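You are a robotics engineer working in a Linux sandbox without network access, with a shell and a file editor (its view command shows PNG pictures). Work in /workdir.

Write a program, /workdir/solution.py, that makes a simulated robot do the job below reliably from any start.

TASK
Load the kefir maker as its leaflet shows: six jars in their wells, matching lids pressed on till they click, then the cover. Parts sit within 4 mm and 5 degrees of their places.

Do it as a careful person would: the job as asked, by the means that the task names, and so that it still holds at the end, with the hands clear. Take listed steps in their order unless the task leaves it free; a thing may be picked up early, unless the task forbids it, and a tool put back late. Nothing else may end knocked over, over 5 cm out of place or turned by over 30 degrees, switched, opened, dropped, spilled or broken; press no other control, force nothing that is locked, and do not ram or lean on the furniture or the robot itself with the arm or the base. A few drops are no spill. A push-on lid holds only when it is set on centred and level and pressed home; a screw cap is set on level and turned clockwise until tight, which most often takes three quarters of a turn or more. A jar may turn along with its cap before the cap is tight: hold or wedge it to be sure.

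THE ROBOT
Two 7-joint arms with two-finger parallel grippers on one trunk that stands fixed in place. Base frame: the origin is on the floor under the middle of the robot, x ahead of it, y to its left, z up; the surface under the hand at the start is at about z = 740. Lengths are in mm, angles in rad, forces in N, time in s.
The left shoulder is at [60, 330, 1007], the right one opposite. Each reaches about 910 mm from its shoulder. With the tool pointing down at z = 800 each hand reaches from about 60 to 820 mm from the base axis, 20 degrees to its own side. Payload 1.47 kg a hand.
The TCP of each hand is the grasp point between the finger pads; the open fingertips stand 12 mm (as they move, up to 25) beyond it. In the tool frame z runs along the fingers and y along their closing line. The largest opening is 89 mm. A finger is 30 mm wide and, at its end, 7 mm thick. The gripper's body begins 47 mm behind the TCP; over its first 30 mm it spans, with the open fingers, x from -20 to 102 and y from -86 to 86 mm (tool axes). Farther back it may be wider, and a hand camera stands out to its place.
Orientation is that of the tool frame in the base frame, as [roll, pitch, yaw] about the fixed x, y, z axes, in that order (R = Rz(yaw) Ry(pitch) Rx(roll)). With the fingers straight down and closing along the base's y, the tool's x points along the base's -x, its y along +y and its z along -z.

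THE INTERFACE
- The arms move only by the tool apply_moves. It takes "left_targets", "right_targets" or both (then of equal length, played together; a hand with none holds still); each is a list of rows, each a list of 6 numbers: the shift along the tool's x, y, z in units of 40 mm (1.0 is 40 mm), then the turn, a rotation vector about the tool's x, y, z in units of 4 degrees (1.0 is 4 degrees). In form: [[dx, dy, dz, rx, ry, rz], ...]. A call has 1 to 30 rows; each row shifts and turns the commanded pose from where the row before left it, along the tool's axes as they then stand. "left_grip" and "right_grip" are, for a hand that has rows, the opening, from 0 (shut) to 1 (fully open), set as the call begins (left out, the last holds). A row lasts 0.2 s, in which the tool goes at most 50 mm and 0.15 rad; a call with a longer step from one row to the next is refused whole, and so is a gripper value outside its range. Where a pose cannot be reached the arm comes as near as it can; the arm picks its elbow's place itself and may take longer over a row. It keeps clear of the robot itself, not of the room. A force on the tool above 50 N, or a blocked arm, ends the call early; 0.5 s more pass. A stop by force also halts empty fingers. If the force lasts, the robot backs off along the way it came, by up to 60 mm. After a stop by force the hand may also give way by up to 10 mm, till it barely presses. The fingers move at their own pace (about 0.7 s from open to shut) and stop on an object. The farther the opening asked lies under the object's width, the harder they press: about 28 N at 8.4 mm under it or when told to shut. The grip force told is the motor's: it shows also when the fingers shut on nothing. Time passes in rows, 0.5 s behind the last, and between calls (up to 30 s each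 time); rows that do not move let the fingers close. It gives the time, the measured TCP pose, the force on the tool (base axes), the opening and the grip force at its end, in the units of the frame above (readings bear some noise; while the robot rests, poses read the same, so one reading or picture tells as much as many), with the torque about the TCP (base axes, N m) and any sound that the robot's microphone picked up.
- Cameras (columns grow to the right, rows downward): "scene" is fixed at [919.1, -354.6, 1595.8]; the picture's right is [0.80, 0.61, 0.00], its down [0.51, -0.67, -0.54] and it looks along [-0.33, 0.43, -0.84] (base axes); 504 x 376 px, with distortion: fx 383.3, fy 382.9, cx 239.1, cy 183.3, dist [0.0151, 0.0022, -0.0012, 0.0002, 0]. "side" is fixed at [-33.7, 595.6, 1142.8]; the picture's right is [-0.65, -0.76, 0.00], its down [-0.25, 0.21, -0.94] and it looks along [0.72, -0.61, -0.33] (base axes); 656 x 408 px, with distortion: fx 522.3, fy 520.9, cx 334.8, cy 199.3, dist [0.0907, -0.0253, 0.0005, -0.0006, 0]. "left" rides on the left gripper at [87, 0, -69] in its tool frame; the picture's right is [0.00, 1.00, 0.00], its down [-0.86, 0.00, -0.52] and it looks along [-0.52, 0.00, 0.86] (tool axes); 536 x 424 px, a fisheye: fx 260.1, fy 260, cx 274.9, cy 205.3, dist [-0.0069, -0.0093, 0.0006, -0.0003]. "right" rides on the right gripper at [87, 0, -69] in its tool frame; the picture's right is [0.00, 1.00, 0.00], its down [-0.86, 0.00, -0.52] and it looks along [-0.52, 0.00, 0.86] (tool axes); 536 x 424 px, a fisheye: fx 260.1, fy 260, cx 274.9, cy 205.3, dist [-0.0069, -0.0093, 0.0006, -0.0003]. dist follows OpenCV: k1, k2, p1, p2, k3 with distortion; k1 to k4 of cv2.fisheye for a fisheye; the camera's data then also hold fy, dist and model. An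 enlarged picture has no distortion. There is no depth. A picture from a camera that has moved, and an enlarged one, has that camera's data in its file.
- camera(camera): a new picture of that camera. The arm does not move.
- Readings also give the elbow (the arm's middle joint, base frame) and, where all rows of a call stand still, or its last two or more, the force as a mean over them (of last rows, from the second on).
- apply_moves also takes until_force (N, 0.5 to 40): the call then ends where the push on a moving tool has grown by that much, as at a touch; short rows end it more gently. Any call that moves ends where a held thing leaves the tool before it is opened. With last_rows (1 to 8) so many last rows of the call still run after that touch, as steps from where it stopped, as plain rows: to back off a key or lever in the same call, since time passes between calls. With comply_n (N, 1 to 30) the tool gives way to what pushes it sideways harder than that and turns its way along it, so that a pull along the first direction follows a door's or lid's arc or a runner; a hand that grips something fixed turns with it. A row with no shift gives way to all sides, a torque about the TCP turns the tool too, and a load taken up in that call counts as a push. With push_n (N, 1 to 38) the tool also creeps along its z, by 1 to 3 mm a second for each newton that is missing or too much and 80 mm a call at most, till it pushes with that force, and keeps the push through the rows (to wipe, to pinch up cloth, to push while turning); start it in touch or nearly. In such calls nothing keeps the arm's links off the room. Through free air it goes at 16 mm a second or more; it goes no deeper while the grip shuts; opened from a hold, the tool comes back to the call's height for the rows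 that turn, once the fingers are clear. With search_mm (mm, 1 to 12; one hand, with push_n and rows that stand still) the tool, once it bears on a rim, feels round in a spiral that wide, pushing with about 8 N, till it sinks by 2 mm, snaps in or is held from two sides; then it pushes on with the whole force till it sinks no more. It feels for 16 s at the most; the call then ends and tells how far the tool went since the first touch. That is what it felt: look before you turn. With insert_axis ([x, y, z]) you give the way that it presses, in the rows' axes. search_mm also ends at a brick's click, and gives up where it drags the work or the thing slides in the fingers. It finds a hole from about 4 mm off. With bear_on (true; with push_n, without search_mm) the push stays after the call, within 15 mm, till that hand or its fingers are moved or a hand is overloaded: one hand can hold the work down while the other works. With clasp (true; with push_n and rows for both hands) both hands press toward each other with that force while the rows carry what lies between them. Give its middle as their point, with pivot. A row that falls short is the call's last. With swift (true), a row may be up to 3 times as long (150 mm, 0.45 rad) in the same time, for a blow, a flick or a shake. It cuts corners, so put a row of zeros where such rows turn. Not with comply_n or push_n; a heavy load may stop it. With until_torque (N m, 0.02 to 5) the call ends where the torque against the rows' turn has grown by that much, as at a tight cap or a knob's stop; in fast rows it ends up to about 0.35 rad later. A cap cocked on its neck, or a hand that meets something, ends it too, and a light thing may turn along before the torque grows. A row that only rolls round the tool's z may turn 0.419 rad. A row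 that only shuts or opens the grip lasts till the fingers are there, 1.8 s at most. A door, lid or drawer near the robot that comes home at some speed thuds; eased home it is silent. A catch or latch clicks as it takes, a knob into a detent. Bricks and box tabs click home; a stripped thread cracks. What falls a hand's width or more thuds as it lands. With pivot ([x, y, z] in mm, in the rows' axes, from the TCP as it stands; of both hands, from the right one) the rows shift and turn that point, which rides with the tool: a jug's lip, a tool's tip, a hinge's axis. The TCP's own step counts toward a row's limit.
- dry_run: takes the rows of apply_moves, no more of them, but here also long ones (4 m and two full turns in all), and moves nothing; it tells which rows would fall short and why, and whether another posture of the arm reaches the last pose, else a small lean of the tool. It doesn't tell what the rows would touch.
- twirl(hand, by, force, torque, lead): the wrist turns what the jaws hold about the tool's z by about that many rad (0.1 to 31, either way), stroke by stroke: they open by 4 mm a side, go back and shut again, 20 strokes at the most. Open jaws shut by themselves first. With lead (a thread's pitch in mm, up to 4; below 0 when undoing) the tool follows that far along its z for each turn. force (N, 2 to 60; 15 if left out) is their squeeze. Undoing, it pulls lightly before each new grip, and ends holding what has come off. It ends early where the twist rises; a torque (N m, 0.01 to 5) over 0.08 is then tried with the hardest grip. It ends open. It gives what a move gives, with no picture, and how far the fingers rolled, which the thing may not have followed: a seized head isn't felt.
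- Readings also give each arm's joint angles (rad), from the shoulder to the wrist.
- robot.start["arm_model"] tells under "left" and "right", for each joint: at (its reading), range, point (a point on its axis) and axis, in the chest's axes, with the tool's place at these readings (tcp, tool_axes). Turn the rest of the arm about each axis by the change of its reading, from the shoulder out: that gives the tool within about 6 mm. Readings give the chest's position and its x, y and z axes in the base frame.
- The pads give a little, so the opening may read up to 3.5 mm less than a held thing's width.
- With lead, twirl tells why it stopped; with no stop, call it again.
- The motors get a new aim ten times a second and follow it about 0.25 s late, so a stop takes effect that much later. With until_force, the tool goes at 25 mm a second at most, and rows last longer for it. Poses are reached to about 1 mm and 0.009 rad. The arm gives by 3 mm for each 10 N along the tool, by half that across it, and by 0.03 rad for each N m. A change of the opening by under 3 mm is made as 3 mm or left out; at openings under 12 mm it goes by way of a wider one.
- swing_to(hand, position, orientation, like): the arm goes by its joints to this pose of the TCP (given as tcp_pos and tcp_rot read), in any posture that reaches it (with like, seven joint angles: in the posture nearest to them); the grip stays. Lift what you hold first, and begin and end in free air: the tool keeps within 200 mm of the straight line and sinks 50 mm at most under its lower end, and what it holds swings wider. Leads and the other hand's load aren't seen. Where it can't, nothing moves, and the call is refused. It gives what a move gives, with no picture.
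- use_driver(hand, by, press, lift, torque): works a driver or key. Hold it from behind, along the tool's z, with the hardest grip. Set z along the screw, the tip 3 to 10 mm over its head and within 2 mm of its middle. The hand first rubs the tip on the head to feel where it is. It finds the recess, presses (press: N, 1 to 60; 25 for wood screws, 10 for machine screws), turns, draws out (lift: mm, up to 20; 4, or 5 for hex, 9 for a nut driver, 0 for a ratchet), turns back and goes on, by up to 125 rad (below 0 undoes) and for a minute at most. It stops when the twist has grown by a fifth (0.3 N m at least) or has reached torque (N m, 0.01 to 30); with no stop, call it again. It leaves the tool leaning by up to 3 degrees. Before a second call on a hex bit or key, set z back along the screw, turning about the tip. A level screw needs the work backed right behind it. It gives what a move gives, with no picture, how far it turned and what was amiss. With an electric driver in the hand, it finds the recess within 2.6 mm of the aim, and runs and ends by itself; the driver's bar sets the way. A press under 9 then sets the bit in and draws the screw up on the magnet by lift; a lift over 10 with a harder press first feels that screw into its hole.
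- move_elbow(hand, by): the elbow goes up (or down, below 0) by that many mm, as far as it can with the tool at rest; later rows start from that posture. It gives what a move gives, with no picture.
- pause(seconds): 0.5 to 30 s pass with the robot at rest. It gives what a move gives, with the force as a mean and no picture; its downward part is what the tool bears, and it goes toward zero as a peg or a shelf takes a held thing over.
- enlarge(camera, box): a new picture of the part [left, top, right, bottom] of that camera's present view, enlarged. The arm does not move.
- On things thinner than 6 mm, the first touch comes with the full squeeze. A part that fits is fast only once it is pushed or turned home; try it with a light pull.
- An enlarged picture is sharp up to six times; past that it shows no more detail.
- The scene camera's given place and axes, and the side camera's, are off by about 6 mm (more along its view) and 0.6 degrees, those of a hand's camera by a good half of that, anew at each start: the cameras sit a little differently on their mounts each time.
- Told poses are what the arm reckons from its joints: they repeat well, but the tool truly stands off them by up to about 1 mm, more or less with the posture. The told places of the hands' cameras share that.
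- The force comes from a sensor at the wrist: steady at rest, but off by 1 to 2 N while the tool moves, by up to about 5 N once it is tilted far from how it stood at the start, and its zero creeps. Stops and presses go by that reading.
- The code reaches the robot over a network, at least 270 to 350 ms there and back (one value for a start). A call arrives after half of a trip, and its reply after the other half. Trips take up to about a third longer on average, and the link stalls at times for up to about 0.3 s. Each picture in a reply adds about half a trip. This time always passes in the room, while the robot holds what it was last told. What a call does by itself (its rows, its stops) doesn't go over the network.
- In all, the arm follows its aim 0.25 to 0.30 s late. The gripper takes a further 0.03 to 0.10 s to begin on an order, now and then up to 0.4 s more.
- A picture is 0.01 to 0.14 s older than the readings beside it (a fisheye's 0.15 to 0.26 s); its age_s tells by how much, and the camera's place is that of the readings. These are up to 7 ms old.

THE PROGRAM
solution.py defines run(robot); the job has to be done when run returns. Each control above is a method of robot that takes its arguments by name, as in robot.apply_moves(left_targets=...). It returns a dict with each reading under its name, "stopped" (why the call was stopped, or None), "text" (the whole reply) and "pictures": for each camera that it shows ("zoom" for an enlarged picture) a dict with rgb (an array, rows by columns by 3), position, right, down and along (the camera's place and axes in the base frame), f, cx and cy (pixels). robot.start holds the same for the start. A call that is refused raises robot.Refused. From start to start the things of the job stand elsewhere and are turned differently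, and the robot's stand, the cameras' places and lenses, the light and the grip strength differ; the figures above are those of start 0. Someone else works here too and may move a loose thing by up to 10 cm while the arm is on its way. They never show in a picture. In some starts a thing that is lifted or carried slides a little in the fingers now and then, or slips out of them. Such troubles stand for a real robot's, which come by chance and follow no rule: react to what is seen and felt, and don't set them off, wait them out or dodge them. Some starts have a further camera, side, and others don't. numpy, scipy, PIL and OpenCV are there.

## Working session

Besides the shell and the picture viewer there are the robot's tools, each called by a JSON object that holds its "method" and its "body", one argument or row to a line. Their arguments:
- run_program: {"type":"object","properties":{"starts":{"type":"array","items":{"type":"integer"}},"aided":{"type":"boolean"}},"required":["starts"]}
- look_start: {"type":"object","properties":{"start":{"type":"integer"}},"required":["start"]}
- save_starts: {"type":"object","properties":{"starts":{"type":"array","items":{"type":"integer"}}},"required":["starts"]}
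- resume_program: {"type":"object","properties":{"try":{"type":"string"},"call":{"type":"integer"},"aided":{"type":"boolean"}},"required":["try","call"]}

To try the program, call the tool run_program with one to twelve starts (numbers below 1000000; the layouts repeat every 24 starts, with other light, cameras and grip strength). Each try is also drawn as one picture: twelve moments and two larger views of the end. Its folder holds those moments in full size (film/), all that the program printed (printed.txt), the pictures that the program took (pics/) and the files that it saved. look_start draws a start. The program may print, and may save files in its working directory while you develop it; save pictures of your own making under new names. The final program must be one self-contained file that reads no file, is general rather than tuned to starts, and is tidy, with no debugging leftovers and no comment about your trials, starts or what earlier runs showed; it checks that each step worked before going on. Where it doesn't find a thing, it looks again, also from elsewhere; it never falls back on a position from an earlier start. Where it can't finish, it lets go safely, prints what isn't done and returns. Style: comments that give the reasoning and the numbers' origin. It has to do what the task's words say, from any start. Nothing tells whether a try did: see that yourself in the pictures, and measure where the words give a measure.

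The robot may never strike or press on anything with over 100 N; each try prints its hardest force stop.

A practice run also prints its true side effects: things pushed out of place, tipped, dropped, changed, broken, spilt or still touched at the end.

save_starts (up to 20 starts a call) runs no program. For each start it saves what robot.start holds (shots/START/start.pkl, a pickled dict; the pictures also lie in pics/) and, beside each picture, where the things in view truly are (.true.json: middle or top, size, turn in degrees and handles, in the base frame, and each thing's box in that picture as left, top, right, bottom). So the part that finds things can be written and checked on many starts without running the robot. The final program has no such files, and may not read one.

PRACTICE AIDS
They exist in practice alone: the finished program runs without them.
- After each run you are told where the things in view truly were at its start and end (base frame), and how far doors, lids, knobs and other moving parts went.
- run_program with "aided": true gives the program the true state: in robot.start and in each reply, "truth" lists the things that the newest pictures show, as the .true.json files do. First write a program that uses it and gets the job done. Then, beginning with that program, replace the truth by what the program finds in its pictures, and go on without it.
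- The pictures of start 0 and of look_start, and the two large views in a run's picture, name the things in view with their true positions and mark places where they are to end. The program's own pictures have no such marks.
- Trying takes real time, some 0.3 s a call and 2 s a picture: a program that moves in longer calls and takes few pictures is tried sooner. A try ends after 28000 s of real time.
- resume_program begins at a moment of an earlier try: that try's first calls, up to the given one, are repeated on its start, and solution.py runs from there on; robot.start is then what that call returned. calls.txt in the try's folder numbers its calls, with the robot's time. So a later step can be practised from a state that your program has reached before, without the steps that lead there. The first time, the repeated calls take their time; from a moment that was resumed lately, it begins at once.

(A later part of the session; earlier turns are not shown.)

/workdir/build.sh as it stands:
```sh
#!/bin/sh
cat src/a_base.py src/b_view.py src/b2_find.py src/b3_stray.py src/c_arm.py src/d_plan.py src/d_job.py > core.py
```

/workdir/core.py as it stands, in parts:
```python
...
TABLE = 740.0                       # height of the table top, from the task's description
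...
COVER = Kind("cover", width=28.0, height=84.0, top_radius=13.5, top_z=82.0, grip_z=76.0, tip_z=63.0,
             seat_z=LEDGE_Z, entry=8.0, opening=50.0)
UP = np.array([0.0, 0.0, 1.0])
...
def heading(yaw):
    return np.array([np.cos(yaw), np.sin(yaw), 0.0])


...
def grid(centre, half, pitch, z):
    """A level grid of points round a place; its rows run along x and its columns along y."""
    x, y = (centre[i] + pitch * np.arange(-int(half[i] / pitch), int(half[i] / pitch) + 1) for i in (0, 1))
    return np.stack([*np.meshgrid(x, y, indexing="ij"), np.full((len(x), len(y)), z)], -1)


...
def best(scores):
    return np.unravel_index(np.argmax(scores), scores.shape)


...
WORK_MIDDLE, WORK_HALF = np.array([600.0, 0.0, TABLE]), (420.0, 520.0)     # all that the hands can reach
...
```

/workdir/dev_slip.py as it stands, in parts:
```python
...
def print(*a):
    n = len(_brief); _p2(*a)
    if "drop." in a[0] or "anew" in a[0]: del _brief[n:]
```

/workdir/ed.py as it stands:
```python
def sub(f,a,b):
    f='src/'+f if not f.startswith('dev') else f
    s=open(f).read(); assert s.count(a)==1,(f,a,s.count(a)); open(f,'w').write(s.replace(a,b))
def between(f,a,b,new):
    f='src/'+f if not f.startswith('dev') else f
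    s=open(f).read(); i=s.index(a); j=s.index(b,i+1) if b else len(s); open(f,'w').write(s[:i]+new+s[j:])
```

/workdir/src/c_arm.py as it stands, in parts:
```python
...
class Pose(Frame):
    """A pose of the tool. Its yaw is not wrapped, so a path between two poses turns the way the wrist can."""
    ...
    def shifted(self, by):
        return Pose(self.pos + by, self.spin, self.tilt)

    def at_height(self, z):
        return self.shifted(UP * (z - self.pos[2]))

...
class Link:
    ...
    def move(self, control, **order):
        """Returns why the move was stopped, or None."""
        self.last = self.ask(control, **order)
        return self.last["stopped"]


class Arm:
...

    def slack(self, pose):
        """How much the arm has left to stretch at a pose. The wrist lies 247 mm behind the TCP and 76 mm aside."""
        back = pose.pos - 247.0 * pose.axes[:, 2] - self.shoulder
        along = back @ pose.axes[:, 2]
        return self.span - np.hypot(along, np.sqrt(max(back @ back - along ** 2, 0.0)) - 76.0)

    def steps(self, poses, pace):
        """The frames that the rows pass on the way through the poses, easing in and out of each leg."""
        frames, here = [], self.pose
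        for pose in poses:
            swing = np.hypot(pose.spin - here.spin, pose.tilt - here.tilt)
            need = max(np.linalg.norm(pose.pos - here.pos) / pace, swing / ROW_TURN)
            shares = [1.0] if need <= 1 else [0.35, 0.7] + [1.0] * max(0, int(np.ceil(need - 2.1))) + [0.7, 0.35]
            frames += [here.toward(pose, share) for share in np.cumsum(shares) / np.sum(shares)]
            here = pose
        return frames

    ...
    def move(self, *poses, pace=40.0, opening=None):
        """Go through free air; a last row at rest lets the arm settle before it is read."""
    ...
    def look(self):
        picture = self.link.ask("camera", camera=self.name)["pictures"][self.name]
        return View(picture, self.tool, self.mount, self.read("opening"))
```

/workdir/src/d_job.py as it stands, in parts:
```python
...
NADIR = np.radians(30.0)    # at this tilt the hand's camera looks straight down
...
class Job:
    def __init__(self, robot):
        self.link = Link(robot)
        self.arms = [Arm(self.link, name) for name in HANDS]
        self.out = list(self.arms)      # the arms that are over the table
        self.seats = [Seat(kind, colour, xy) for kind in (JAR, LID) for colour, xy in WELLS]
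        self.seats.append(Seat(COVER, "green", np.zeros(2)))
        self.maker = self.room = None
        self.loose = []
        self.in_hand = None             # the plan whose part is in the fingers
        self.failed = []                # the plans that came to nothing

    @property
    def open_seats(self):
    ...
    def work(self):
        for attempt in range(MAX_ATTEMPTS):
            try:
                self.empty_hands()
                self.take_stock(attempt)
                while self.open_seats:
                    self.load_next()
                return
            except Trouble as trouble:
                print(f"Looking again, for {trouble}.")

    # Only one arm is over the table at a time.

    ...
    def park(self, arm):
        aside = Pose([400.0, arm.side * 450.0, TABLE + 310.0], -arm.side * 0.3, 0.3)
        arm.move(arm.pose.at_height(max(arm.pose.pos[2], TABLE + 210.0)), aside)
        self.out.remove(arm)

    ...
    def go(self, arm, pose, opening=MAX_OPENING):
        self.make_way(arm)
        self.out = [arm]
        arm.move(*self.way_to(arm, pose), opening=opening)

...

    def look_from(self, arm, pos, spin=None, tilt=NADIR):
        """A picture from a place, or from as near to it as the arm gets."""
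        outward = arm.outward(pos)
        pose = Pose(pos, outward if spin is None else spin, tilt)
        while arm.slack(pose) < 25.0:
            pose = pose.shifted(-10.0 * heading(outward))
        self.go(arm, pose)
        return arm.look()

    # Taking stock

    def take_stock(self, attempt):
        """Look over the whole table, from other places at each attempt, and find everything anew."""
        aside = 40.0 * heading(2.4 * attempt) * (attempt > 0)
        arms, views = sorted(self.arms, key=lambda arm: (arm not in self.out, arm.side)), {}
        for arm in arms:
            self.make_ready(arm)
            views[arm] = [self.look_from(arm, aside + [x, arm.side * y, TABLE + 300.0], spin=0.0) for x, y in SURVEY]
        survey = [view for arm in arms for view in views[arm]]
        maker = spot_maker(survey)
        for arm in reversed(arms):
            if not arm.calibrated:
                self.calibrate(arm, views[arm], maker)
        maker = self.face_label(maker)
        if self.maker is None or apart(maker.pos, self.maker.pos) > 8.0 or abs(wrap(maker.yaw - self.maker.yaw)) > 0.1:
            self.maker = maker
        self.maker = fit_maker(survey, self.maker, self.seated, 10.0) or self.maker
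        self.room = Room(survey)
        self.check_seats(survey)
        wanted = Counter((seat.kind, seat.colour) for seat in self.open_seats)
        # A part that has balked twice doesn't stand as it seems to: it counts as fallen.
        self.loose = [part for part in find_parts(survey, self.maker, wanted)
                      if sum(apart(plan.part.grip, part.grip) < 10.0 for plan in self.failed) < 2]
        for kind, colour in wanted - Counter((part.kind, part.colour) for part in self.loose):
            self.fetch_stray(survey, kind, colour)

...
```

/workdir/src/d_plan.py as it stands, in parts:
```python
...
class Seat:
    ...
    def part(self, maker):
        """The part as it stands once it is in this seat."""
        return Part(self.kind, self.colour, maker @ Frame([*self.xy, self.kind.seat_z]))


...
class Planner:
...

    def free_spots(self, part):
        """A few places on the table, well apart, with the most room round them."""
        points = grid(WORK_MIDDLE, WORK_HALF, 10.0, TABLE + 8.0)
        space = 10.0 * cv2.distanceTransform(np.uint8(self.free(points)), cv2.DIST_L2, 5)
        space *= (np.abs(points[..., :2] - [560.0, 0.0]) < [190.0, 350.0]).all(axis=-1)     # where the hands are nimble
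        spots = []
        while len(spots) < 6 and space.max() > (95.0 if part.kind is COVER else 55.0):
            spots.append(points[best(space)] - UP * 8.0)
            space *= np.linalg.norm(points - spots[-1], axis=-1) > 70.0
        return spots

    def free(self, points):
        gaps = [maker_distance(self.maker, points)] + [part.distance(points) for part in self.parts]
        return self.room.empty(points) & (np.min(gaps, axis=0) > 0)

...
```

```bash
cd /workdir && cat src/b_view.py
```

```text
# ----------------------------------------------------------------------------------------------------- gripper

MAX_OPENING = 89.0
PRESS_OPENING = 16.0    # both fingertips then fit on a lid
PAD_HALF_WIDTH = 15.0


def tip_length(opening):
    """How far the fingertips stand beyond the TCP: they swing on 55 mm links, from 12 mm (open) to 25 mm."""
    return np.sqrt(55.0 ** 2 - ((opening - 20.0) / 2) ** 2) - 30.1


def finger_points(opening, side, sections):
    """Points on a finger's skin in the tool frame; a section is a distance from its tip and its thickness there."""
    return np.array([(x, side * (opening / 2 + y), tip_length(opening) - back) for back, thick in sections
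                     for y in (0, thick) for x in np.linspace(-PAD_HALF_WIDTH, PAD_HALF_WIDTH, 5)])


# From the robot's description and its pictures: the pad with its backing, then the links that flare outward.
PAD = [(0, 7), (5, 7), (10, 13), (20, 13), (32, 13), (45, 18)]
LINKS = [(45, 18), (53, 27), (61, 36), (77, 47), (95, 42)]
PALM = np.array([(x, y, -47.0) for x in (-22, 0, 22) for y in (-52, -26, 0, 26, 52)])
CAMERA_CASE = np.array([(x, y, z) for x in (72, 87, 102) for y in (-15, 0, 15) for z in (-47.0, -85.0)])
WRIST = np.vstack([RING[::2] * [half, 55.0, 0.0] + UP * z
                   for z, half in ((-80, 38), (-125, 60), (-170, 60), (-205, 70), (-247, 120))])


@lru_cache
def gripper_points(opening):
    return np.vstack([finger_points(opening, side, PAD + LINKS) for side in (-1, 1)] + [PALM, CAMERA_CASE, WRIST])


# ---------------------------------------------------------------------------------------------------- pictures

def camera_frame(picture):
    axes = np.column_stack([picture["right"], picture["down"], picture["along"]])
    return Frame(picture["position"], Rotation.from_matrix(axes).as_matrix())


def sample(image, pixels):
    """The image's values at an array of (column, row) places."""
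    places = np.asarray(pixels, np.float32).reshape(-1, pixels.shape[-2], 2)
    values = cv2.remap(image, places, None, cv2.INTER_LINEAR, borderMode=cv2.BORDER_CONSTANT)
    return values.reshape(pixels.shape[:-1] + image.shape[2:])


def likeness(shade, colour):
    """How much log colours are like a part's, from 0 to 1. Only their ratios count, which shadows leave alone.

    Measured (log R/G, log G/B): pink 0.27, -0.09 (jar) and 0.63, -0.27 (lid); yellow 0.08, 0.45 (jar) and 0.15, 0.9
    (lid); green -0.8, 0.26; the table 0.24, 0.33. A camera's cast shifts them all by up to 0.08.
    """
    warm, gold = shade[..., 0] - shade[..., 1], shade[..., 1] - shade[..., 2]
    if colour == "pink":
        return ramp(warm - gold, 0.07, 0.2) * ramp(warm, 0.0, 0.1)
    if colour == "yellow":
        return ramp(gold - 1.4 * warm, 0.08, 0.22) * ramp(gold, 0.14, 0.24) * ramp(warm, -0.2, -0.1)
    if colour == "white":
        return ramp(-np.abs(warm), -0.22, -0.12) * ramp(-gold, -0.3, -0.18) * ramp(gold - warm, -0.18, -0.08)
    if colour == "green":
        return ramp(-warm, 0.15, 0.45)
    return np.ones_like(warm)


class View:
    """A hand camera's picture. Its pose is the tool's reading with the camera's mount, so that whatever is found
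    in it lies in the same frame in which the tool is steered."""

    def __init__(self, picture, tool, mount, opening):
        self.lens, self.tool, self.mount = picture, tool, mount
        self.rgb = cv2.GaussianBlur(picture["rgb"].astype(np.float32), (0, 0), 0.7)
        self.shade = np.log(self.rgb + 5.0)
        self.clear = self.clear_of_gripper(opening)

    @property
    def camera(self):
        return self.tool @ self.mount

    def pixel(self, points):
        """The fisheye's picture of points given in the camera's axes; the first pixel's middle is at 0.5."""
        lens = self.lens
        x, y, z = np.moveaxis(points, -1, 0)
        radius = np.hypot(x, y) + 1e-9
        angle = np.arctan2(radius, z)
        scale = angle * np.polyval([*lens["dist"][::-1], 1.0], angle ** 2) / radius
        return np.stack([lens["cx"] + lens["f"] * x * scale, lens["cy"] + lens["fy"] * y * scale], -1) - 0.5

    def project(self, points):
        return self.pixel(self.camera.inner(points))

    def clear_of_gripper(self, opening):
        """1 where the picture shows the room: within the lens's circle (1.03 rad) and off the gripper."""
        clear = np.zeros(self.rgb.shape[:2], np.uint8)
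        cv2.circle(clear, (round(self.lens["cx"]), round(self.lens["cy"])), round(1.02 * self.lens["f"]), 1, -1)
        fingers = [self.pixel(self.mount.inner(finger_points(opening, side, sections)))
                   for side in (-1, 1) for sections in (PAD, LINKS[:-1])]
        palm = [(24.0, y, -47.0) for y in range(-90, 91, 10)] + [(0.0, y, -120.0) for y in (90, 0, -90)]
        for shape in [*(cv2.convexHull(f.astype(np.int32)) for f in fingers), self.pixel(self.mount.inner(palm))]:
            cv2.fillPoly(clear, [shape.astype(np.int32)], 0)
        return cv2.erode(clear, np.ones((5, 5), np.uint8), borderValue=0).astype(np.float32)

    def without(self, parts):
        """The same view, blind where these parts stand in the way."""
        view = copy(self)
        view.clear = self.clear.copy()
        for part in parts:
            hull = cv2.convexHull(self.project(part.skin()).astype(np.int32))
            cv2.fillPoly(view.clear, [hull], 0)
            cv2.polylines(view.clear, [hull], True, 0, 7)
        return view

    def plan(self, points):
        """The log colours at a grid of points, and where the picture shows them."""
        pixels = self.project(points)
        return sample(self.shade, pixels), sample(self.clear, pixels)


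def grid(centre, half, pitch, z):
    """A level grid of points round a place; its rows run along x and its columns along y."""
    x, y = (centre[i] + pitch * np.arange(-int(half[i] / pitch), int(half[i] / pitch) + 1) for i in (0, 1))
    return np.stack([*np.meshgrid(x, y, indexing="ij"), np.full((len(x), len(y)), z)], -1)


def colour_step(a, b):
    """How unlike two log colours are: in brightness, and twice over in hue, which shadows can't feign."""
    step = a - b
    light = step @ np.full(3, 1 / 3, np.float32)
    hue = step - light[..., None]
    return np.sqrt(light ** 2 + 4.0 * np.einsum("...i,...i", hue, hue))


def disc_scores(view, points, radius, colours):
    """For each point of a level grid, how well the view shows a disc of each colour there, and how much of it is seen.

    A part's top is smooth inside, has a sharp edge all round and is of the part's colour throughout.
    """
    pitch = points[1, 0, 0] - points[0, 0, 0]
    shade, clear = view.plan(points)
    rows, columns = clear.shape
    gap = max(pitch, 1.3 * (view.camera.pos[2] - points[0, 0, 2]) / view.lens["f"])     # an edge's blur, in mm

    def at(image, offset):
        shift = np.float32([[1, 0, -offset[1] / pitch], [0, 1, -offset[0] / pitch]])
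        return cv2.warpAffine(image, shift, (columns, rows))

    edge, seen = np.zeros((2, rows, columns), np.float32)
    angles = np.arange(20) * np.pi / 10
    for way in map(heading, angles):
        core, inside, outside = (at(shade, way * (radius + k * gap)) for k in (-3, -1, 1))
        shown = at(clear, way * radius)
        edge += shown * ramp(colour_step(inside, outside) - colour_step(core, inside), 0.02, 0.2)
        seen += shown
    edge /= np.maximum(seen, 1.0)
    disc = (np.linalg.norm(grid((0, 0), (radius, radius), pitch, 0.0), axis=-1) < radius - gap).astype(np.float32)
    area = cv2.filter2D(clear, -1, disc) + 1.0
    fills = [cv2.filter2D(likeness(shade, colour) * clear, -1, disc) / area for colour in colours]
    return edge * ramp(np.array(fills), 0.25, 0.8), ramp(seen / len(angles), 0.35, 0.8)


def top_scores(views, points, radius, colours):
    """The views' mean score for discs. From one view a jar's top could pass for a lid farther off, but only the
    true height agrees in all of them."""
    total, weight = 0.0, 0.0
    for view in views:
        scores, seen = disc_scores(view, points, radius, colours)
        total, weight = total + scores * seen, weight + seen
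    return total / np.maximum(weight, min(len(views), 2.0) * 0.75)


def best(scores):
    return np.unravel_index(np.argmax(scores), scores.shape)


# ---------------------------------------------------------------------------------------------------- outlines

class Outline:
    """The upper edge of an upright wall, in a body's frame. Where the wall faces the camera and is of the same
    colour as the top, its foot makes the edge in the picture."""

    def __init__(self, xy, outward, top, foot):
        self.xy, self.outward = xy, outward
        self.along = np.column_stack([-outward[:, 1], outward[:, 0], np.zeros(len(xy))])    # inside on its left
        self.top, self.foot = np.broadcast_to(top, len(xy)), np.broadcast_to(foot, len(xy))

    @classmethod
    def ring(cls, radius, top, foot=None, centre=(0.0, 0.0), hole=False, count=48):
        outward = np.array([heading(a)[:2] for a in np.arange(count) * 2 * np.pi / count])
        return cls(centre + radius * outward, -outward if hole else outward, top, top if foot is None else foot)

    @classmethod
    def box(cls, half, corner, top, foot, pitch=5.0):
        inner = half - corner
        xy, outward = [], []
        for axis in (0, 1):
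            for along in np.linspace(-inner[axis], inner[axis], int(2 * inner[axis] / pitch)):
                for side in (-1, 1):
                    xy.append(np.roll([along, side * half[1 - axis]], axis))
                    outward.append(np.roll([0.0, side], axis))
        for way in (heading(a)[:2] for a in (np.arange(16) + 0.5) * np.pi / 8):
            xy.append(np.sign(way) * inner + corner * way)
            outward.append(way)
        return cls(np.array(xy), np.array(outward), top, foot)

    def __add__(self, other):
        return Outline(*(np.concatenate([getattr(self, name), getattr(other, name)])
                         for name in ("xy", "outward", "top", "foot")))

    def seen_from(self, eye):
        facing = np.sum((eye[:2] - self.xy) * self.outward, axis=1) > 0
        return np.column_stack([self.xy, np.where(facing, self.foot, self.top)])


def find_edges(view, pixels, normals, reach, tinted):
    """How many pixels along its normal the edge lies from each place, and how far that can be trusted (0 to 1).

    The edge of a tinted (green) thing is where red rises outward; that of a top is any step in colour.
    """
    offsets = np.arange(-np.ceil(reach.max()) - 1.5, np.ceil(reach.max()) + 1.6, 0.5)
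    lines = pixels[:, None] + offsets[:, None] * normals[:, None]
    beside = normals[:, None, ::-1] * [1, -1]
    rgb = np.mean([sample(view.rgb, lines + k * beside) for k in (-1, 0, 1)], axis=0)
    near = np.abs(offsets) <= reach[:, None] + 1.0
    level = np.sum(rgb * near[..., None], axis=1, keepdims=True) / near.sum(axis=1)[:, None, None] + 5.0
    before, after = rgb[:, :-2] / level, rgb[:, 2:] / level
    steps = (after - before)[..., 0] if tinted else colour_step(after, before)
    peaks = (steps[:, 1:-1] >= steps[:, :-2]) & (steps[:, 1:-1] > steps[:, 2:]) & near[:, 2:-2]
    worth = np.sqrt(np.maximum(steps[:, 1:-1], 0)) * np.exp(-0.7 * (offsets[2:-2] / reach[:, None]) ** 2) * peaks
    pick, each = np.argmax(worth, axis=1), np.arange(len(pixels))
    low, peak, high = (steps[each, pick + k] for k in (0, 1, 2))
    found = offsets[2 + pick] + 0.25 * (low - high) / np.minimum(low - 2 * peak + high, -1e-6)
    return found, ramp(peak, 0.02, 0.08) * peaks[each, pick]


class Fit:
    """Lays an outline on the edges that pictures show.

    place(view, step) gives the body's frame in the camera's axes, for a step in the free parameters; spread is how
    far each is expected to stray. The search narrows through the reaches (mm). One more parameter takes up the
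    outward shift that blur gives to all edges alike. Results: step, and share, the part of the outline in view
    that lies on an edge.
    """

    def __init__(self, views, outline, tinted, place, spread, reaches):
        spread = np.append(spread, 0.3)
        step = np.zeros(len(spread))
        self.share, self.count = 0.0, 0
        for reach in reaches:
            marks = [self.mark(view, outline, tinted, place(view, step[:-1]), reach) for view in views]
            marks = [(view, *mark) for view, mark in zip(views, marks) if mark]
            if not marks:
                break

            def misses(step):
                return np.concatenate([np.sum((view.pixel(place(view, step[:-1]).outer(points)) - edges) * normals, 1)
                                       for view, points, edges, normals, _, _ in marks]) + step[-1]

            trust, widths = (np.concatenate([mark[k] for mark in marks]) for k in (4, 5))
            miss = misses(step)
            slopes = np.column_stack([(misses(step + 0.01 * row) - miss) / 0.01 for row in np.diag(spread)])
            change = np.zeros(len(spread))
            for tolerance in (1.0, 0.5, 0.25, 0.2, 0.2):
                weight = trust / (1 + ((miss + slopes @ change) / np.maximum(tolerance * widths, 0.35)) ** 2)
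                change = -np.linalg.solve(slopes.T * weight @ slopes + np.eye(len(spread)),
                                          slopes.T * weight @ miss + step / spread)
            step = step + change * spread
            self.count = len(trust)
            self.share = float(np.mean(trust * (np.abs(miss + slopes @ change) < 1.0)))
        self.step = step[:-1]

    @staticmethod
    def mark(view, outline, tinted, body, reach):
        points = outline.seen_from(body.inverse().pos)
        pixels = view.pixel(body.outer(points))
        shown = sample(view.clear, pixels) > 0.99
        if shown.sum() < 8:
            return None
        points, pixels = points[shown], pixels[shown]
        along = unit(view.pixel(body.outer(points + outline.along[shown])) - pixels)
        normals = along[:, ::-1] * [-1, 1]
        widths = np.maximum(reach * view.lens["f"] / np.linalg.norm(body.outer(points), axis=1), 1.5)
        found, trust = find_edges(view, pixels, normals, widths, tinted)
        return points, pixels + found[:, None] * normals, normals, trust, widths


def fit_frame(views, outline, tinted, frame, freedom, reaches):
    """Fit a body's frame. Each row of freedom is one way it may stray (a shift and a turn), and by how much."""
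    freedom = np.asarray(freedom, float)
    fit = Fit(views, outline, tinted, lambda view, step: view.camera.inverse() @ frame.nudged(step @ freedom),
              np.ones(len(freedom)), reaches)
    return frame.nudged(fit.step @ freedom), fit
```

```bash
cd /workdir && cat src/b2_find.py src/b3_stray.py
```

```text
# ----------------------------------------------------------------------------------------------- finding things

WORK_MIDDLE, WORK_HALF = np.array([600.0, 0.0, TABLE]), (420.0, 520.0)     # all that the hands can reach
FOUND = 0.55        # a top that is there scores 0.6 to 1; one that a taller or lower thing feigns, up to 0.5

# The green ends at the deck's rounded upper edge, or at the foot of its wall where that is in view.
DECK_EDGE = Outline.box(DECK_HALF, DECK_CORNER, 53.0, 47.6)
WELL_EDGES = [Outline.ring(WELL_RADIUS + 0.5, 54.3, 47.5, xy, hole=True, count=24) for _, xy in WELLS]
EDGES = {JAR: Outline.ring(JAR.top_radius, JAR.top_z),
         LID: Outline.ring(LID.top_radius, LID.top_z) + Outline.ring(LID.top_radius + 0.2, LID.top_z, 0.3),
         COVER: Outline.box(COVER_HALF, COVER_CORNER, COVER_ROOF_Z - 3.0, 0.0)}


def freedom(shift=0.0, rise=0.0, yaw=0.0, pitch=(0.0, 0.0, 0.0)):
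    """The ways that a body may stray in a fit: along the table, up, about the upright and about a level axis."""
    return np.vstack([np.diag([shift, shift, rise, 0.0, 0.0, yaw])[[0, 1, 2, 5]], [0.0, 0.0, 0.0, *pitch]])


def spot_maker(views):
    """The maker roughly, from its green deck with the six holes. Which side is which remains open."""
    points = grid(WORK_MIDDLE, WORK_HALF, 4.0, TABLE + DECK_Z)
    plans = [view.plan(points) for view in views]
    green = sum(likeness(shade, "green") * clear for shade, clear in plans)
    green /= np.maximum(sum(clear for _, clear in plans), 1.0)
    yaws, scores = np.radians(np.arange(0, 180, 3)), []
    for yaw in yaws:
        xy = (grid((0, 0), (160, 160), 4.0, 0.0) @ turn(yaw))[..., :2]
        outside = box_distance(xy, DECK_HALF, DECK_CORNER)
        on = (outside < 0) & np.all([np.linalg.norm(xy - well, axis=-1) > WELL_RADIUS for _, well in WELLS], axis=0)
        off = (outside < 16) & ~on
        pattern = (on / on.sum() - off / off.sum()).astype(np.float32)
        scores.append(cv2.filter2D(green, -1, pattern, borderType=cv2.BORDER_CONSTANT))
    which, row, column = best(np.array(scores))
    if scores[which][row, column] < 0.25:
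        raise Trouble("the maker is not in sight")
    return Frame(points[row, column] - UP * DECK_Z, turn(yaws[which]))


def fit_maker(views, maker, in_the_way, reach):
    """The maker exactly, by the edges of its deck and its empty wells; None if they aren't where expected."""
    views = [view.without(in_the_way) for view in views]
    frame, fit = fit_frame(views, sum(WELL_EDGES, DECK_EDGE), True, Frame([*maker.pos[:2], TABLE], maker.axes),
                           freedom(shift=reach, rise=0.5, yaw=reach / 100), [reach, reach / 2, 2.5, 1.5])
    return frame if fit.share > 0.6 and fit.count > 25 else None


def fit_mount(views, maker):
    """Where the camera truly sits on the hand: the mount that lays the deck right in all the views at once.

    The robot's description puts the told mount off by some 3 mm and 0.005 rad.
    """
    told = views[0].mount

    def place(view, step):
        return (view.tool @ told.nudged(step[3:])).inverse() @ maker.nudged([*step[:2], 0.0, 0.0, 0.0, step[2]])

    fit = Fit(views, sum(WELL_EDGES, DECK_EDGE), True, place, [10.0, 10.0, 0.1] + [3.0] * 3 + [0.005] * 3,
              [12.0, 8.0, 5.0, 3.0, 2.0, 1.5])
    if fit.share < 0.75:
        raise Trouble("the maker's pictures don't agree")
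    return told.nudged(fit.step[3:])


def label_side(views, maker):
    """-1 or 1 for the side of the maker's y axis that bears the label, or 0 if the views don't tell.

    The label covers the middle 150 mm of a long side, from 12 to 40 mm up. It has under half the red of the white
    body beside it (-0.7 or less in the log); on the plain side the two differ by shading alone.
    """
    votes = 0
    along = np.arange(-96.0, 97.0, 2.0)
    for side in (-1, 1):
        band = maker.outer([[(x, side * BODY_HALF[1], z) for x in along] for z in (18, 22, 26, 30, 34)])
        for view in views:
            if side * unit(view.camera.pos - band.mean(axis=(0, 1))) @ maker.axes[:, 1] < 0.35:
                continue
            shade, clear = view.plan(band)
            middle, ends = (shade[..., 0][(clear > 0.99) & part] for part in (abs(along) < 70, abs(along) > 80))
            if middle.size > 200 and ends.size > 30:
                darker = np.median(ends) - np.median(middle)
                votes += side if darker > 0.5 else -side if darker < 0.25 else 0
    return int(np.sign(votes))


def fit_part(views, part, ways, reaches):
    """A part's frame by the edge of its top, or the cover's by its outline. It turns about the middle of that."""
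    edge, to_top = EDGES[part.kind], Frame(UP * part.kind.top_z)
    edge = Outline(edge.xy, edge.outward, edge.top - part.kind.top_z, edge.foot - part.kind.top_z)
    top, fit = fit_frame(views, edge, part.kind is COVER, part.frame @ to_top, ways, reaches)
    return Part(part.kind, part.colour, top @ to_top.inverse()), fit


def spot_top(views, part, reach, colour):
    """The part moved to where its top shows best, near where it was; and that score."""
    points = grid(part.top, (reach + 40.0,) * 2, 1.0, part.top[2])
    scores = top_scores(views, points, part.kind.top_radius, [colour])[0]
    scores *= np.linalg.norm(points - part.top, axis=-1) <= reach
    return part.shifted(points[best(scores)] - part.top), scores.max()


def measure(views, part, reach):
    """An upright part anew, if it is still within reach of where it was; else None.

    It goes by edges alone, for colours pale in the gripper's shadow.
    """
    if part.kind is COVER:
        part, fit = fit_part(views, part, freedom(shift=reach, yaw=0.05), [reach, 5.0, 3.0, 1.5])
        return part if fit.share > 0.5 else None
    part, score = spot_top(views, part, reach, "any")
    return fit_part(views, part, freedom(shift=2.0), [1.5, 1.0, 0.7])[0] if score > 0.45 else None


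def sits(views, goal):
    """Whether a part is seen in its seat: within the task's 4 mm and 5 degrees, with a margin."""
    seen = measure(views, goal, 6.0)
    return bool(seen) and apart(seen.top, goal.top) < 3.5 and abs(wrap(seen.frame.yaw - goal.frame.yaw)) < 0.06


def turn_cover(views, cover):
    """The cover, known by its knob so far, at the yaw at which its outline fits best; None if it fits at none."""
    fits = [fit_part(views, Part(COVER, cover.colour, Frame(cover.frame.pos, turn(yaw))),
                     freedom(shift=2.0, yaw=0.05), [8.0, 3.0]) for yaw in np.radians(np.arange(0, 180, 5))]
    return measure(views, max(fits, key=lambda entry: entry[1].share)[0], 6.0)


def find_parts(views, maker, wanted):
    """The parts that stand on the table. `wanted` counts them by kind and colour. The surest go first and keep
    the weaker from their place, where they would be the same thing taken for another height."""
    candidates = []
    for kind in {kind for kind, _ in wanted}:
        colours = [colour for other, colour in wanted if other is kind]
        points = grid(WORK_MIDDLE, WORK_HALF, 2.0, TABLE + kind.top_z)
        beside = box_distance(maker.inner(points)[..., :2], BODY_HALF, BODY_CORNER) > 20.0
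        for colour, scores in zip(colours, top_scores(views, points, kind.top_radius, colours) * beside):
            while scores.max() > FOUND:
                top = points[best(scores)]
                candidates.append((scores.max(), Part(kind, colour, Frame(top - UP * kind.top_z))))
                scores *= np.linalg.norm(points - top, axis=-1) > 40.0
    parts, missing = [], dict(wanted)
    for _, part in sorted(candidates, key=lambda entry: -entry[0]):
        if missing[part.kind, part.colour] and all(apart(part.top, other.top) > 45.0 for other in parts):
            part = turn_cover(views, part) if part.kind is COVER else part
            if part:
                parts.append(part)
                missing[part.kind, part.colour] -= 1
    return parts


def measure_held(view, part):
    """Where a held part is now, given where it was gripped; None if it is no longer well in the fingers.

    One picture tells little about depth. But a part that slides does so up or down, and hardly leans: so it is
    tried at several heights, and let stray little otherwise. (Along the closing line the camera's own error shows.)
    """
    closing = view.tool.axes[:, 1]
    ways = [[*way, 0.0, 0.0, 0.0] for way in (closing, 0.3 * np.cross(closing, UP), 2.0 * UP)]
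    ways += [[0.0, 0.0, 0.0, *axis] for axis in (0.012 * closing, 0.03 * UP)]
    reaches = [6.0, 3.0, 1.5] if part.kind is COVER else [2.0, 1.2, 0.8, 0.5]
    fits = [fit_part([view], part.shifted(UP * rise), ways, reaches) for rise in np.arange(-12.0, 9.1, 3.0)]
    held, fit = max(fits, key=lambda entry: entry[1].share - 0.01 * abs(entry[0].top[2] - part.top[2]))
    return held if fit.share > 0.4 else None


class Room:
    """Which places the views show to be empty: those with the bare table behind them."""

    def __init__(self, views):
        self.views = views
        self.bare = []
        points = grid(WORK_MIDDLE, (250.0, 300.0), 10.0, TABLE)
        for view in views:
            shade, clear = view.plan(points)
            hue, usual = -np.diff(view.shade), np.median(-np.diff(shade[clear > 0.99]), axis=0)
            bare = (np.linalg.norm(hue - usual, axis=-1) < 0.17) * view.clear
            self.bare.append(cv2.erode(bare, np.ones((7, 7), np.uint8)))

    def empty(self, points):
        return np.any([sample(bare, view.project(points)) > 0.5 for view, bare in zip(self.views, self.bare)], axis=0)


# ------------------------------------------------------------------------------------------ finding fallen parts

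class Silhouette:
    """The contour of an upright wall with a flat top and foot, for a body that may lie any way up.

    `taper` shrinks the top; `sides` are (radius, height) on a round wall.
    """

    def __init__(self, outline, taper=1.0, sides=(), tinted=False):
        self.outline, self.taper, self.tinted = outline, taper, tinted
        self.sides = np.array([(way * radius, z) for way in (-1, 1) for radius, z in sides]).reshape(-1, 2)

    def seen_from(self, eyes):
        """For each eye (in the body's frame): points on the contour, and the way outward across it."""
        edge, eyes = self.outline, eyes[:, None]
        above = eyes[..., 2] > (edge.top + edge.foot) / 2
        upper = above != (np.sum((eyes[..., :2] - edge.xy) * edge.outward, axis=-1) > 0)
        rim = np.dstack([edge.xy * np.where(upper, self.taper, 1.0)[..., None], np.where(upper, edge.top, edge.foot)])
        across = unit(np.cross(edge.along, eyes - rim)) * np.where(above, 1.0, -1.0)[..., None]
        side, radius, z = unit(np.cross(UP, eyes)), self.sides[:, :1], self.sides[:, 1:]
        return np.hstack([rim, side * radius + UP * z]), np.hstack([across, side * np.sign(radius)])

    def scores(self, views, colour, feet, axes, gap):
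        """How well the views show it in each of many poses: its colour within, an edge and another colour beyond."""
        total, count = 0.0, 0.0
        for view in views:
            camera = view.camera
            eyes = np.einsum("ni,nij->nj", camera.pos - feet, axes)
            points, outward = self.seen_from(eyes)
            to_camera = np.swapaxes(axes, 1, 2) @ camera.axes
            pixels = [view.pixel((points + way * gap * outward - eyes[:, None]) @ to_camera) for way in (-1, 1)]
            inside, outside = (sample(view.shade, places) for places in pixels)
            if self.tinted:
                worth = ramp((outside - inside)[..., 0], 0.03, 0.2)
            else:
                edge = ramp(colour_step(inside, outside), 0.05, 0.35)
                worth = likeness(inside, colour) * (0.6 * edge + 0.4 - 0.4 * likeness(outside, colour))
            shown = sample(view.clear, pixels[1])
            total, count = total + np.mean(worth * shown, axis=1), count + np.mean(shown, axis=1)
        return total / np.maximum(count, 2.0)


# What shows of a jar is the kefir in it, narrower in the neck. The cover is first sought by its knob alone.
SILHOUETTES = {
    JAR: [Silhouette(Outline.ring(24.3, JAR.top_z, 3.0, count=16), JAR.top_radius / 24.3,
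                     [(24.3, 7.0), (24.3, 12.0), (24.3, 30.0), (24.3, 48.0), (21.35, 60.0), (21.35, 65.0)])],
    LID: [Silhouette(Outline.ring(LID.width / 2, LID.top_z, 0.0, count=20), sides=[(27.0, 3.0), (27.0, 12.0)])],
    COVER: [Silhouette(Outline.ring(COVER.top_radius, COVER.top_z, 70.0, count=12)),
            Silhouette(Outline.box(COVER_HALF, COVER_CORNER, COVER_ROOF_Z - 3.0, 0.0, pitch=20.0), tinted=True)]}


def settle(views, kind, colour, shapes, grips, stages):
    """The best pose of a part that is near one of some places, and its score.

    Each guess climbs by random steps; the better ones go on to finer stages, given as (edge gap in mm, guesses).
    """
    random = np.random.default_rng(0)
    axes = Rotation.random(len(grips), random).as_matrix()
    if kind is COVER:       # it is too flat and wide to turn over
        axes = rotation(random.normal(size=grips.shape) * [0.3, 0.3, 0.0])
        axes = axes @ rotation(np.outer(random.random(len(grips)), UP * np.pi))

    def rate(grips, axes, gap):
        feet = grips - kind.grip_z * axes[:, :, 2]
        return np.mean([shape.scores(views, colour, feet, axes, gap) for shape in shapes], axis=0)

    for gap, count in stages:
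        scores = rate(grips, axes, gap)
        keep = np.argsort(-scores)[:count]
        grips, axes, scores = grips[keep], axes[keep], scores[keep]
        for _ in range(25):
            size = gap * random.random((len(grips), 1))
            new_grips = grips + size * random.normal(size=grips.shape)
            new_axes = rotation(size * (0.02 if kind is COVER else 0.05) * random.normal(size=grips.shape)) @ axes
            new_scores = rate(new_grips, new_axes, gap)
            up = new_scores > scores
            grips[up], axes[up], scores[up] = new_grips[up], new_axes[up], new_scores[up]
    i = np.argmax(scores)
    return Part(kind, colour, Frame(grips[i] - kind.grip_z * axes[i, :, 2], axes[i])), scores[i]


def spot_strays(views, kind, colour, maker, known):
    """Where a part that lies anyhow may be, the likelier first: among places that have its colour from all sides."""
    points = np.vstack([grid(WORK_MIDDLE, WORK_HALF, 6.0, TABLE + z) for z in np.arange(8.0, 160.0, 8.0)])
    plans = [view.plan(points) for view in views]
    seen = sum(clear for _, clear in plans)
    points = points[sum(likeness(shade, colour) * clear for shade, clear in plans) > 0.65 * np.maximum(seen, 2.0)]
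    points = points[np.min([maker_distance(maker, points)] + [part.distance(points) for part in known], axis=0) > 3.0]
    found = []
    while len(points) and len(found) < 6:
        grips = np.random.default_rng(0).choice(points, 12000)
        part, score = settle(views, kind, colour, SILHOUETTES[kind][:1], grips, [(5.0, 400), (3.0, 100), (2.0, 30)])
        found.append((score, part))
        points = points[np.linalg.norm(points - part.grip, axis=1) > 40.0]
    return [part for score, part in sorted(found, key=lambda entry: -entry[0]) if score > 0.4 and has_room(part, known)]


def has_room(part, known):
    """A fit that sinks into the table or swallows a known part has taken that part for the lost one."""
    return part.bottom > TABLE - 12.0 and (part.kind is COVER or all(part.distance(other.grip) > 0 for other in known))


def hollow(view, lid):
    """Whether what should be a lid's top is its open side: a bright rim round a shaded wall.

    Measured: the log brightness rises outward by 0.3 or more there, and by 0.13 at most on a closed top.
    """
    shade, clear = view.plan(lid.frame.outer(np.multiply.outer(np.arange(19.0, 28.1, 0.75), RING) + UP * LID.top_z))
    light = shade.mean(axis=-1)
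    rises = np.max((light - np.minimum.accumulate(light)) * likeness(shade, lid.colour), axis=0)
    rises = rises[clear.min(axis=0) > 0.99]
    return len(rises) > 6 and np.median(rises) > 0.17


def measure_stray(views, part):
    """Its pose from near views, or None if it isn't there after all."""
    grips = part.grip + 5.0 * np.random.default_rng(0).normal(size=(4000, 3))
    part, score = settle(views, part.kind, part.colour, SILHOUETTES[part.kind], grips,
                         [(4.0, 300), (2.5, 150), (1.5, 60), (1.2, 30)])
    if score < 0.5:
        return None
    if part.kind is LID:
        if part.grip[2] < TABLE + 18.0 and abs(part.frame.axes[2, 2]) > 0.9:    # a flat lid's low wall tells little
            part = Part(LID, part.colour, Frame([*part.grip[:2], TABLE]))
        view, part = max(product(views, (part, part.turned_over())),
                         key=lambda pair: unit(pair[0].camera.pos - pair[1].grip) @ pair[1].frame.axes[:, 2])
        part = part.turned_over() if hollow(view, part) else part
    return part.shifted(UP * (TABLE - part.bottom)) if part.bottom < TABLE + 6.0 else part
```

```bash
cd /workdir && cat dev_wrap.py dev_slip.py slip.sh lg.sh ed.py; cat e7.py; ls runs | tail -5
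```

```text
# ======================================================================================= development only
import pickle, re, sys, traceback
np.set_printoptions(precision=1, suppress=True, linewidth=200)
_shots, _log, _link, _brief = [], open("log.txt", "w"), [], []
_print = print
def log(*a):
    _print("%6.1f" % (_link[0].last["time"] if _link else 0), *a, file=_log, flush=True)
def print(*a):
    log("**", *a)
    if ("in place." not in a[0] and "clicked." not in a[0]) or "Not" in a[0]: _brief.append("%d:%s" % (_link[0].last["time"], re.sub(r"the (left|right) arm stopped: stopped in row \d+ \(\w+ hand\): ", "", a[0].replace("Looking again, for ", "")).replace("the ", "")[:44]))
def _show(x):
    if isinstance(x, Part): return "%s%s%s" % (x, x.frame.pos, " lean %.1f" % np.degrees(x.frame.lean) if x.frame.lean > .01 else "")
    if isinstance(x, Pose): return "P%s/%.0f/%.0f" % (x.pos, np.degrees(x.spin), np.degrees(x.tilt))
    if isinstance(x, Frame): return "F%s/%.1f" % (x.pos, np.degrees(x.yaw))
    if isinstance(x, Plan): return "plan %.0f %s %s %s -> %s %s" % (x.cost, x.arm.name, _show(x.part), _show(x.grasp), _show(x.goal), _show(x.drop))
    if isinstance(x, (list, tuple)): return "[" + ", ".join(map(_show, x)) + "]"
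    if isinstance(x, (float, np.floating)): return "%.2f" % x
    if isinstance(x, (View, Job, Arm, Fit)): return "."
    return str(x)
def _trace(owner, name, args=True):
    f = owner[name] if isinstance(owner, dict) else getattr(owner, name)
    def g(*a, **k):
        r = f(*a, **k); log(name, _show([x for x in a if isinstance(x, (Part, Frame, float))]) if args else "", "=>", _show(r)); return r
    if isinstance(owner, dict): owner[name] = g
    else: setattr(owner, name, g)
for _n in ("measure", "measure_held", "fit_maker", "label_side", "find_parts", "spot_maker", "spot_strays", "measure_stray"): _trace(globals(), _n)
_trace(Job, "choose", False); _trace(Job, "sight")
_look = Arm.look
def _look2(self):
    r = self.link.ask("camera", camera=self.name); p = r["pictures"][self.name]
    tag = sys._getframe(1).f_code.co_name
    if tag == "look_from": tag = sys._getframe(2).f_code.co_name
    if tag == "<listcomp>": tag = sys._getframe(3).f_code.co_name
    _shots.append(dict(tag=tag, hand=self.name, picture=p, pos=self.tool.pos, axes=self.tool.axes, mpos=self.mount.pos, maxes=self.mount.axes, opening=self.read("opening"), truth=r.get("truth"), time=self.link.last["time"]))
    log("shot", len(_shots) - 1, tag)
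    return View(p, self.tool, self.mount, self.read("opening"))
Arm.look = _look2
_apply = Link.move
_low = [9999.0]
def _apply2(self, control, **k):
    if not _link: _link.append(self)
    r = _apply(self, control, **k); h = "left" if "left_targets" in k else "right"; l = self.last
    if control != "apply_moves": return r
    _low[0] = min(_low[0], l[h + "_elbow"][2])
    if l[h + "_elbow"][2] < 1080: log("LOW ELBOW", h, l[h + "_elbow"], l[h + "_tcp_pos"], np.degrees(l[h + "_joint angles"]))
    if r or l.get("heard") or len(k) > 1 and set(k) - {h + "_targets"} != {h + "_grip"} or k.get(h + "_grip") == 0:
        log("   ", h[0], {a: b for a, b in k.items() if "targets" not in a and a != "insert_axis"}, np.array(l[h + "_tcp_pos"]), "F", l[h + "_contact_force"], "op", l[h + "_opening"], l[h + "_grasp_force"], l.get("heard", ""), (r or "")[:200].replace("\n", " "))
    return r
Link.move = _apply2
_can = Arm.can_follow
def _can2(self, poses):
    r = _can(self, poses)
    if not r: log("cannot", self.name, _show(poses[-4:][0]), _show(poses[-1]))
    return r
Arm.can_follow = _can2
_insert = Job.insert
def _insert2(self, arm, pose, goal):
    log("insert", _show(pose)); _insert(self, arm, pose, goal); log("inserted", arm.tool.pos - pose.pos)
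Job.insert = _insert2
_run = run
def run(robot):
    try:
        _run(robot)
    except Exception:
        log(traceback.format_exc()); _brief.append("CRASH " + traceback.format_exc()[-300:])
    finally:
        pickle.dump(_shots, open("shots.pkl", "wb")); _print(" | ".join(_brief)[-700:], "| elbow %d" % _low[0])

# ---- forced drops during the carry
MAX_ATTEMPTS = 45
ODDS = dict(@ODDS@); LEFT = [@N@]
rng = np.random.default_rng()
_place = Job.place
def _place2(self, plan, seat, held):
    if LEFT[0] and rng.random() < ODDS.get(seat.kind.name, 0):
        LEFT[0] -= 1; arm = plan.arm
        frames = arm.steps([carried(plan.grasp, plan.part), sighting(plan.drop, plan.goal)], 30.0)
        k = int(rng.integers(4, len(frames) + 1))
        arm.play(frames[:k]); log("DROP", plan.part, k, len(frames), arm.tool.pos); _brief.append("DROP")
        arm.play((frames[k:] + frames[-1:] * 3)[:3], 89.0); arm.wake(); arm.grip(0.0)
        raise Trouble("drop")
    _place(self, plan, seat, held)
Job.place = _place2
_ms = measure_stray
def measure_stray(views, part):
    r = _ms(views, part); T = [t for s in _shots[-4:] for t in s["truth"] or [] if t["name"] != "kefir maker"]
    if T:
        t = min(T, key=lambda t: np.linalg.norm(np.array(t["centre"]) - (r or part).frame.outer(UP * part.kind.height / 2)))
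        log("   truth", t["name"], t["centre"], t["tilt"], "err", r and (r.frame.outer(UP * r.kind.height / 2) - t["centre"]))
        _brief.append("%s %s/%s z%d" % (part.kind.name, t["tilt"], r and round(np.degrees(r.frame.lean)), t["foot_top_z"][0] - 740))
    return r
_p2 = print
def print(*a):
    n = len(_brief); _p2(*a)
    if "drop." in a[0] or "anew" in a[0]: del _brief[n:]
#!/bin/sh
sh build.sh; (cat core.py dev_wrap.py; sed -e "s/@ODDS@/$1/; s/@N@/$2/" dev_slip.py) > solution.py
#!/bin/sh
# lg.sh run from to
awk -v a=$2 -v b=$3 '$1>=a && $1<=b' runs/$1/log.txt | sed 's/stopped in row.*as much as was asked.*/TOUCH/; s/  */ /g; s/until_force/uf/' | cut -c1-${4:-220}
def sub(f,a,b):
    f='src/'+f if not f.startswith('dev') else f
    s=open(f).read(); assert s.count(a)==1,(f,a,s.count(a)); open(f,'w').write(s.replace(a,b))
def between(f,a,b,new):
    f='src/'+f if not f.startswith('dev') else f
    s=open(f).read(); i=s.index(a); j=s.index(b,i+1) if b else len(s); open(f,'w').write(s[:i]+new+s[j:])
from dc import *
from tr import start
import sys
class R: pass
r=R(); r.start=start(0); link=Link(r); arms=[Arm(link,n) for n in HANDS]
sel=[int(a) for a in sys.argv[1:]]
D=np.degrees
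for n,c in enumerate(all_cases()):
    if sel and n not in sel: continue
    t=c['truth']; K=c['K']; V=[view(s) for s in c['S']]; cen=np.array(t['centre'])
    t0=time.time(); C=spot_strays(V[1:7],K,c['colour'],c['maker'],c['known'])
    C.sort(key=lambda p:apart(p.grip,cen)); q=measure_stray(V[7:],C[0]); t1=time.time()
    P=Planner(c['maker'],c['known'],Room(V[1:7]),[]); pl=cheapest(P.rescues(arms,q),99)
    s='%d %s %d cands %d lean %.0f z %.0f | %d plans %.0fs'%(n,c['kind'],t['tilt'],len(C),D(q.frame.lean),q.bottom-TABLE,len(pl),time.time()-t1)
    if pl:
        p=pl[0]; s+=' | %.0f %s op %.0f %.0f/%.0f -> %s %.0f/%.0f lean %.0f'%(p.cost,p.arm.name[0],p.opening,D(p.grasp.spin),D(p.grasp.tilt),p.goal.grip[:2].round(),D(p.drop.spin),D(p.drop.tilt),D(p.goal.frame.lean))
    else: s+=' spots %d'%len(P.free_spots(q))
    print(s,flush=True)
020_start51
021_start51
022_start24
022_start25
022_start26
```

```bash
cd /workdir && cat > /tmp/p1.py <<'EOF'
from ed import *
between('c_arm.py','    def slack(self, pose):','    def steps(self','''    def slack(self, pose):
        """How far the arm is from being fully stretched or folded at a pose.

        By the arm's model, the wrist lies 247 mm behind the TCP and 76 mm aside, and folds to 140 mm off the shoulder.
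        """
        back = pose.pos - 247.0 * pose.axes[:, 2] - self.shoulder
        along = back @ pose.axes[:, 2]
        reach = np.hypot(along, np.sqrt(max(back @ back - along ** 2, 0.0)) - 76.0)
        return min(self.span - reach, reach - 140.0)

''')
between('d_job.py','    def look_from(self','    # Taking stock','''    def look_from(self, arm, pos, spin=None, tilt=NADIR):
        """A picture from about a place, or from as near to it as the arm gets."""
        outward = arm.outward(pos)
        pose = Pose(pos + self.aside, outward if spin is None else spin, tilt)
        poses = (pose.shifted(by * heading(outward)) for by in sorted(range(-400, 400, 10), key=abs))
        self.go(arm, next((pose for pose in poses if arm.slack(pose) > 25.0), pose))
        return arm.look()

''')
sub('d_job.py','''        self.failed = []                # the plans that came to nothing
''','''        self.failed = []                # the plans that came to nothing
        self.aside = np.zeros(3)        # each new attempt looks from other places
''')
sub('d_job.py','''                self.take_stock(attempt)
''','''                self.take_stock()
''')
sub('d_job.py','''                print(f"Looking again, for {trouble}.")
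''','''                print(f"Looking again, for {trouble}.")
                self.aside = 30.0 * heading(2.4 * attempt)
''')
sub('d_job.py','''    def take_stock(self, attempt):
        """Look over the whole table, from other places at each attempt, and find everything anew."""
        aside = 40.0 * heading(2.4 * attempt) * (attempt > 0)
''','''    def take_stock(self):
        """Look over the whole table and find everything anew."""
''')
sub('d_job.py','aside + [x, arm.side * y, TABLE + 300.0], spin=0.0)','[x, arm.side * y, TABLE + 300.0], spin=0.0)')
sub('d_job.py','''        aside = Pose([400.0, arm.side * 450.0, TABLE + 310.0], -arm.side * 0.3, 0.3)
        arm.move(arm.pose.at_height(max(arm.pose.pos[2], TABLE + 210.0)), aside)
''','''        away = Pose([400.0, arm.side * 450.0, TABLE + 310.0], -arm.side * 0.3, 0.3)
        arm.move(arm.pose.at_height(max(arm.pose.pos[2], TABLE + 210.0)), away)
''')
between('d_plan.py','    def free_spots(self','    def free(self','''    def free_spots(self, part):
        """A few places well apart, with room round them, and near the table's middle, where the hands are nimble."""
        points = grid(WORK_MIDDLE, WORK_HALF, 10.0, TABLE + 8.0)
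        space = 10.0 * cv2.distanceTransform(np.uint8(self.free(points)), cv2.DIST_L2, 5)
        off = np.abs(points[..., :2] - [560.0, 0.0])
        worth = np.minimum(space, 130.0) - off @ [0.2, 0.03]
        worth *= (space > (95.0 if part.kind is COVER else 55.0)) & (off < [190.0, 350.0]).all(axis=-1)
        spots = []
        while len(spots) < 6 and worth.max() > 0:
            spots.append(points[best(worth)] - UP * 8.0)
            worth *= np.linalg.norm(points - spots[-1], axis=-1) > 70.0
        return spots

''')
EOF
python3 /tmp/p1.py && sed -i 's/^MAX_ATTEMPTS = 45/MAX_ATTEMPTS = 30/' dev_slip.py && sh slip.sh "jar=0.4, lid=0.4, cover=0.6" 5 && time python3 f1.py 2>&1 | tail -30
```

```text
0 13 49 8 7 8 35 8 | 8 9 8 9 9 8 | 17 |
1 13 10 38 10 10 26 10 | 14 13 24 13 12 14 | 14 |
2 13 6 7 7 37 7 7 | 9 9 6 9 27 6 | 7 |
3 13 7 6 12 6 12 7 | 25 6 6 6 6 6 | 12 |
4 13 6 22 6 37 7 48 | 7 7 6 7 6 28 | 24 |
5 13 8 23 13 49 8 23 | 7 13 11 17 7 11 | 14 |
6 13 12 999 25 77 25 25 | 14 14 10 14 11 48 | 16 |
7 13 37 37 37 45 37 50 | 22 20 18 28 18 18 | 22 |
8 13 45 10 8 39 38 16 | 8 9 8 9 10 15 | 6 |
9 13 5 57 5 5 53 8 | 4 6 5 6 5 6 | 6 |
10 13 23 9 8 8 44 53 | 8 8 9 8 8 8 | 7 |
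11 13 26 6 7 24 6 28 | 10 7 8 9 9 8 | 12 |
12 13 7 39 8 22 7 7 | 13 6 19 27 13 30 | 12 |
13 13 30 49 10 13 11 11 | 16 12 21 10 10 12 | 7 |
14 13 16 34 17 16 48 15 | 19 16 15 18 15 16 | 13 |
15 13 22 7 7 24 8 15 | 12 8 7 8 7 28 | 7 |
16 13 19 35 9 22 9 9 | 20 9 7 17 7 9 | 12 |
17 13 33 13 17 19 12 13 | 16 14 12 13 12 12 | 11 |
18 13 5 6 6 11 5 35 | 9 8 6 13 13 5 | 9 |
19 13 8 7 25 22 8 25 | 15 7 7 7 7 6 | 7 |
20 13 6 6 22 23 6 37 | 10 6 6 10 10 12 | 7 |
21 13 11 31 10 51 10 17 | 9 11 21 11 9 9 | 6 |
22 13 5 5 5 5 35 19 | 7 5 5 8 4 8 | 7 |
23 13 9 9 60 9 9 36 | 7 8 12 6 7 8 | 6 |
real	6m49.378s
user	6m47.683s
sys	0m0.073s
```

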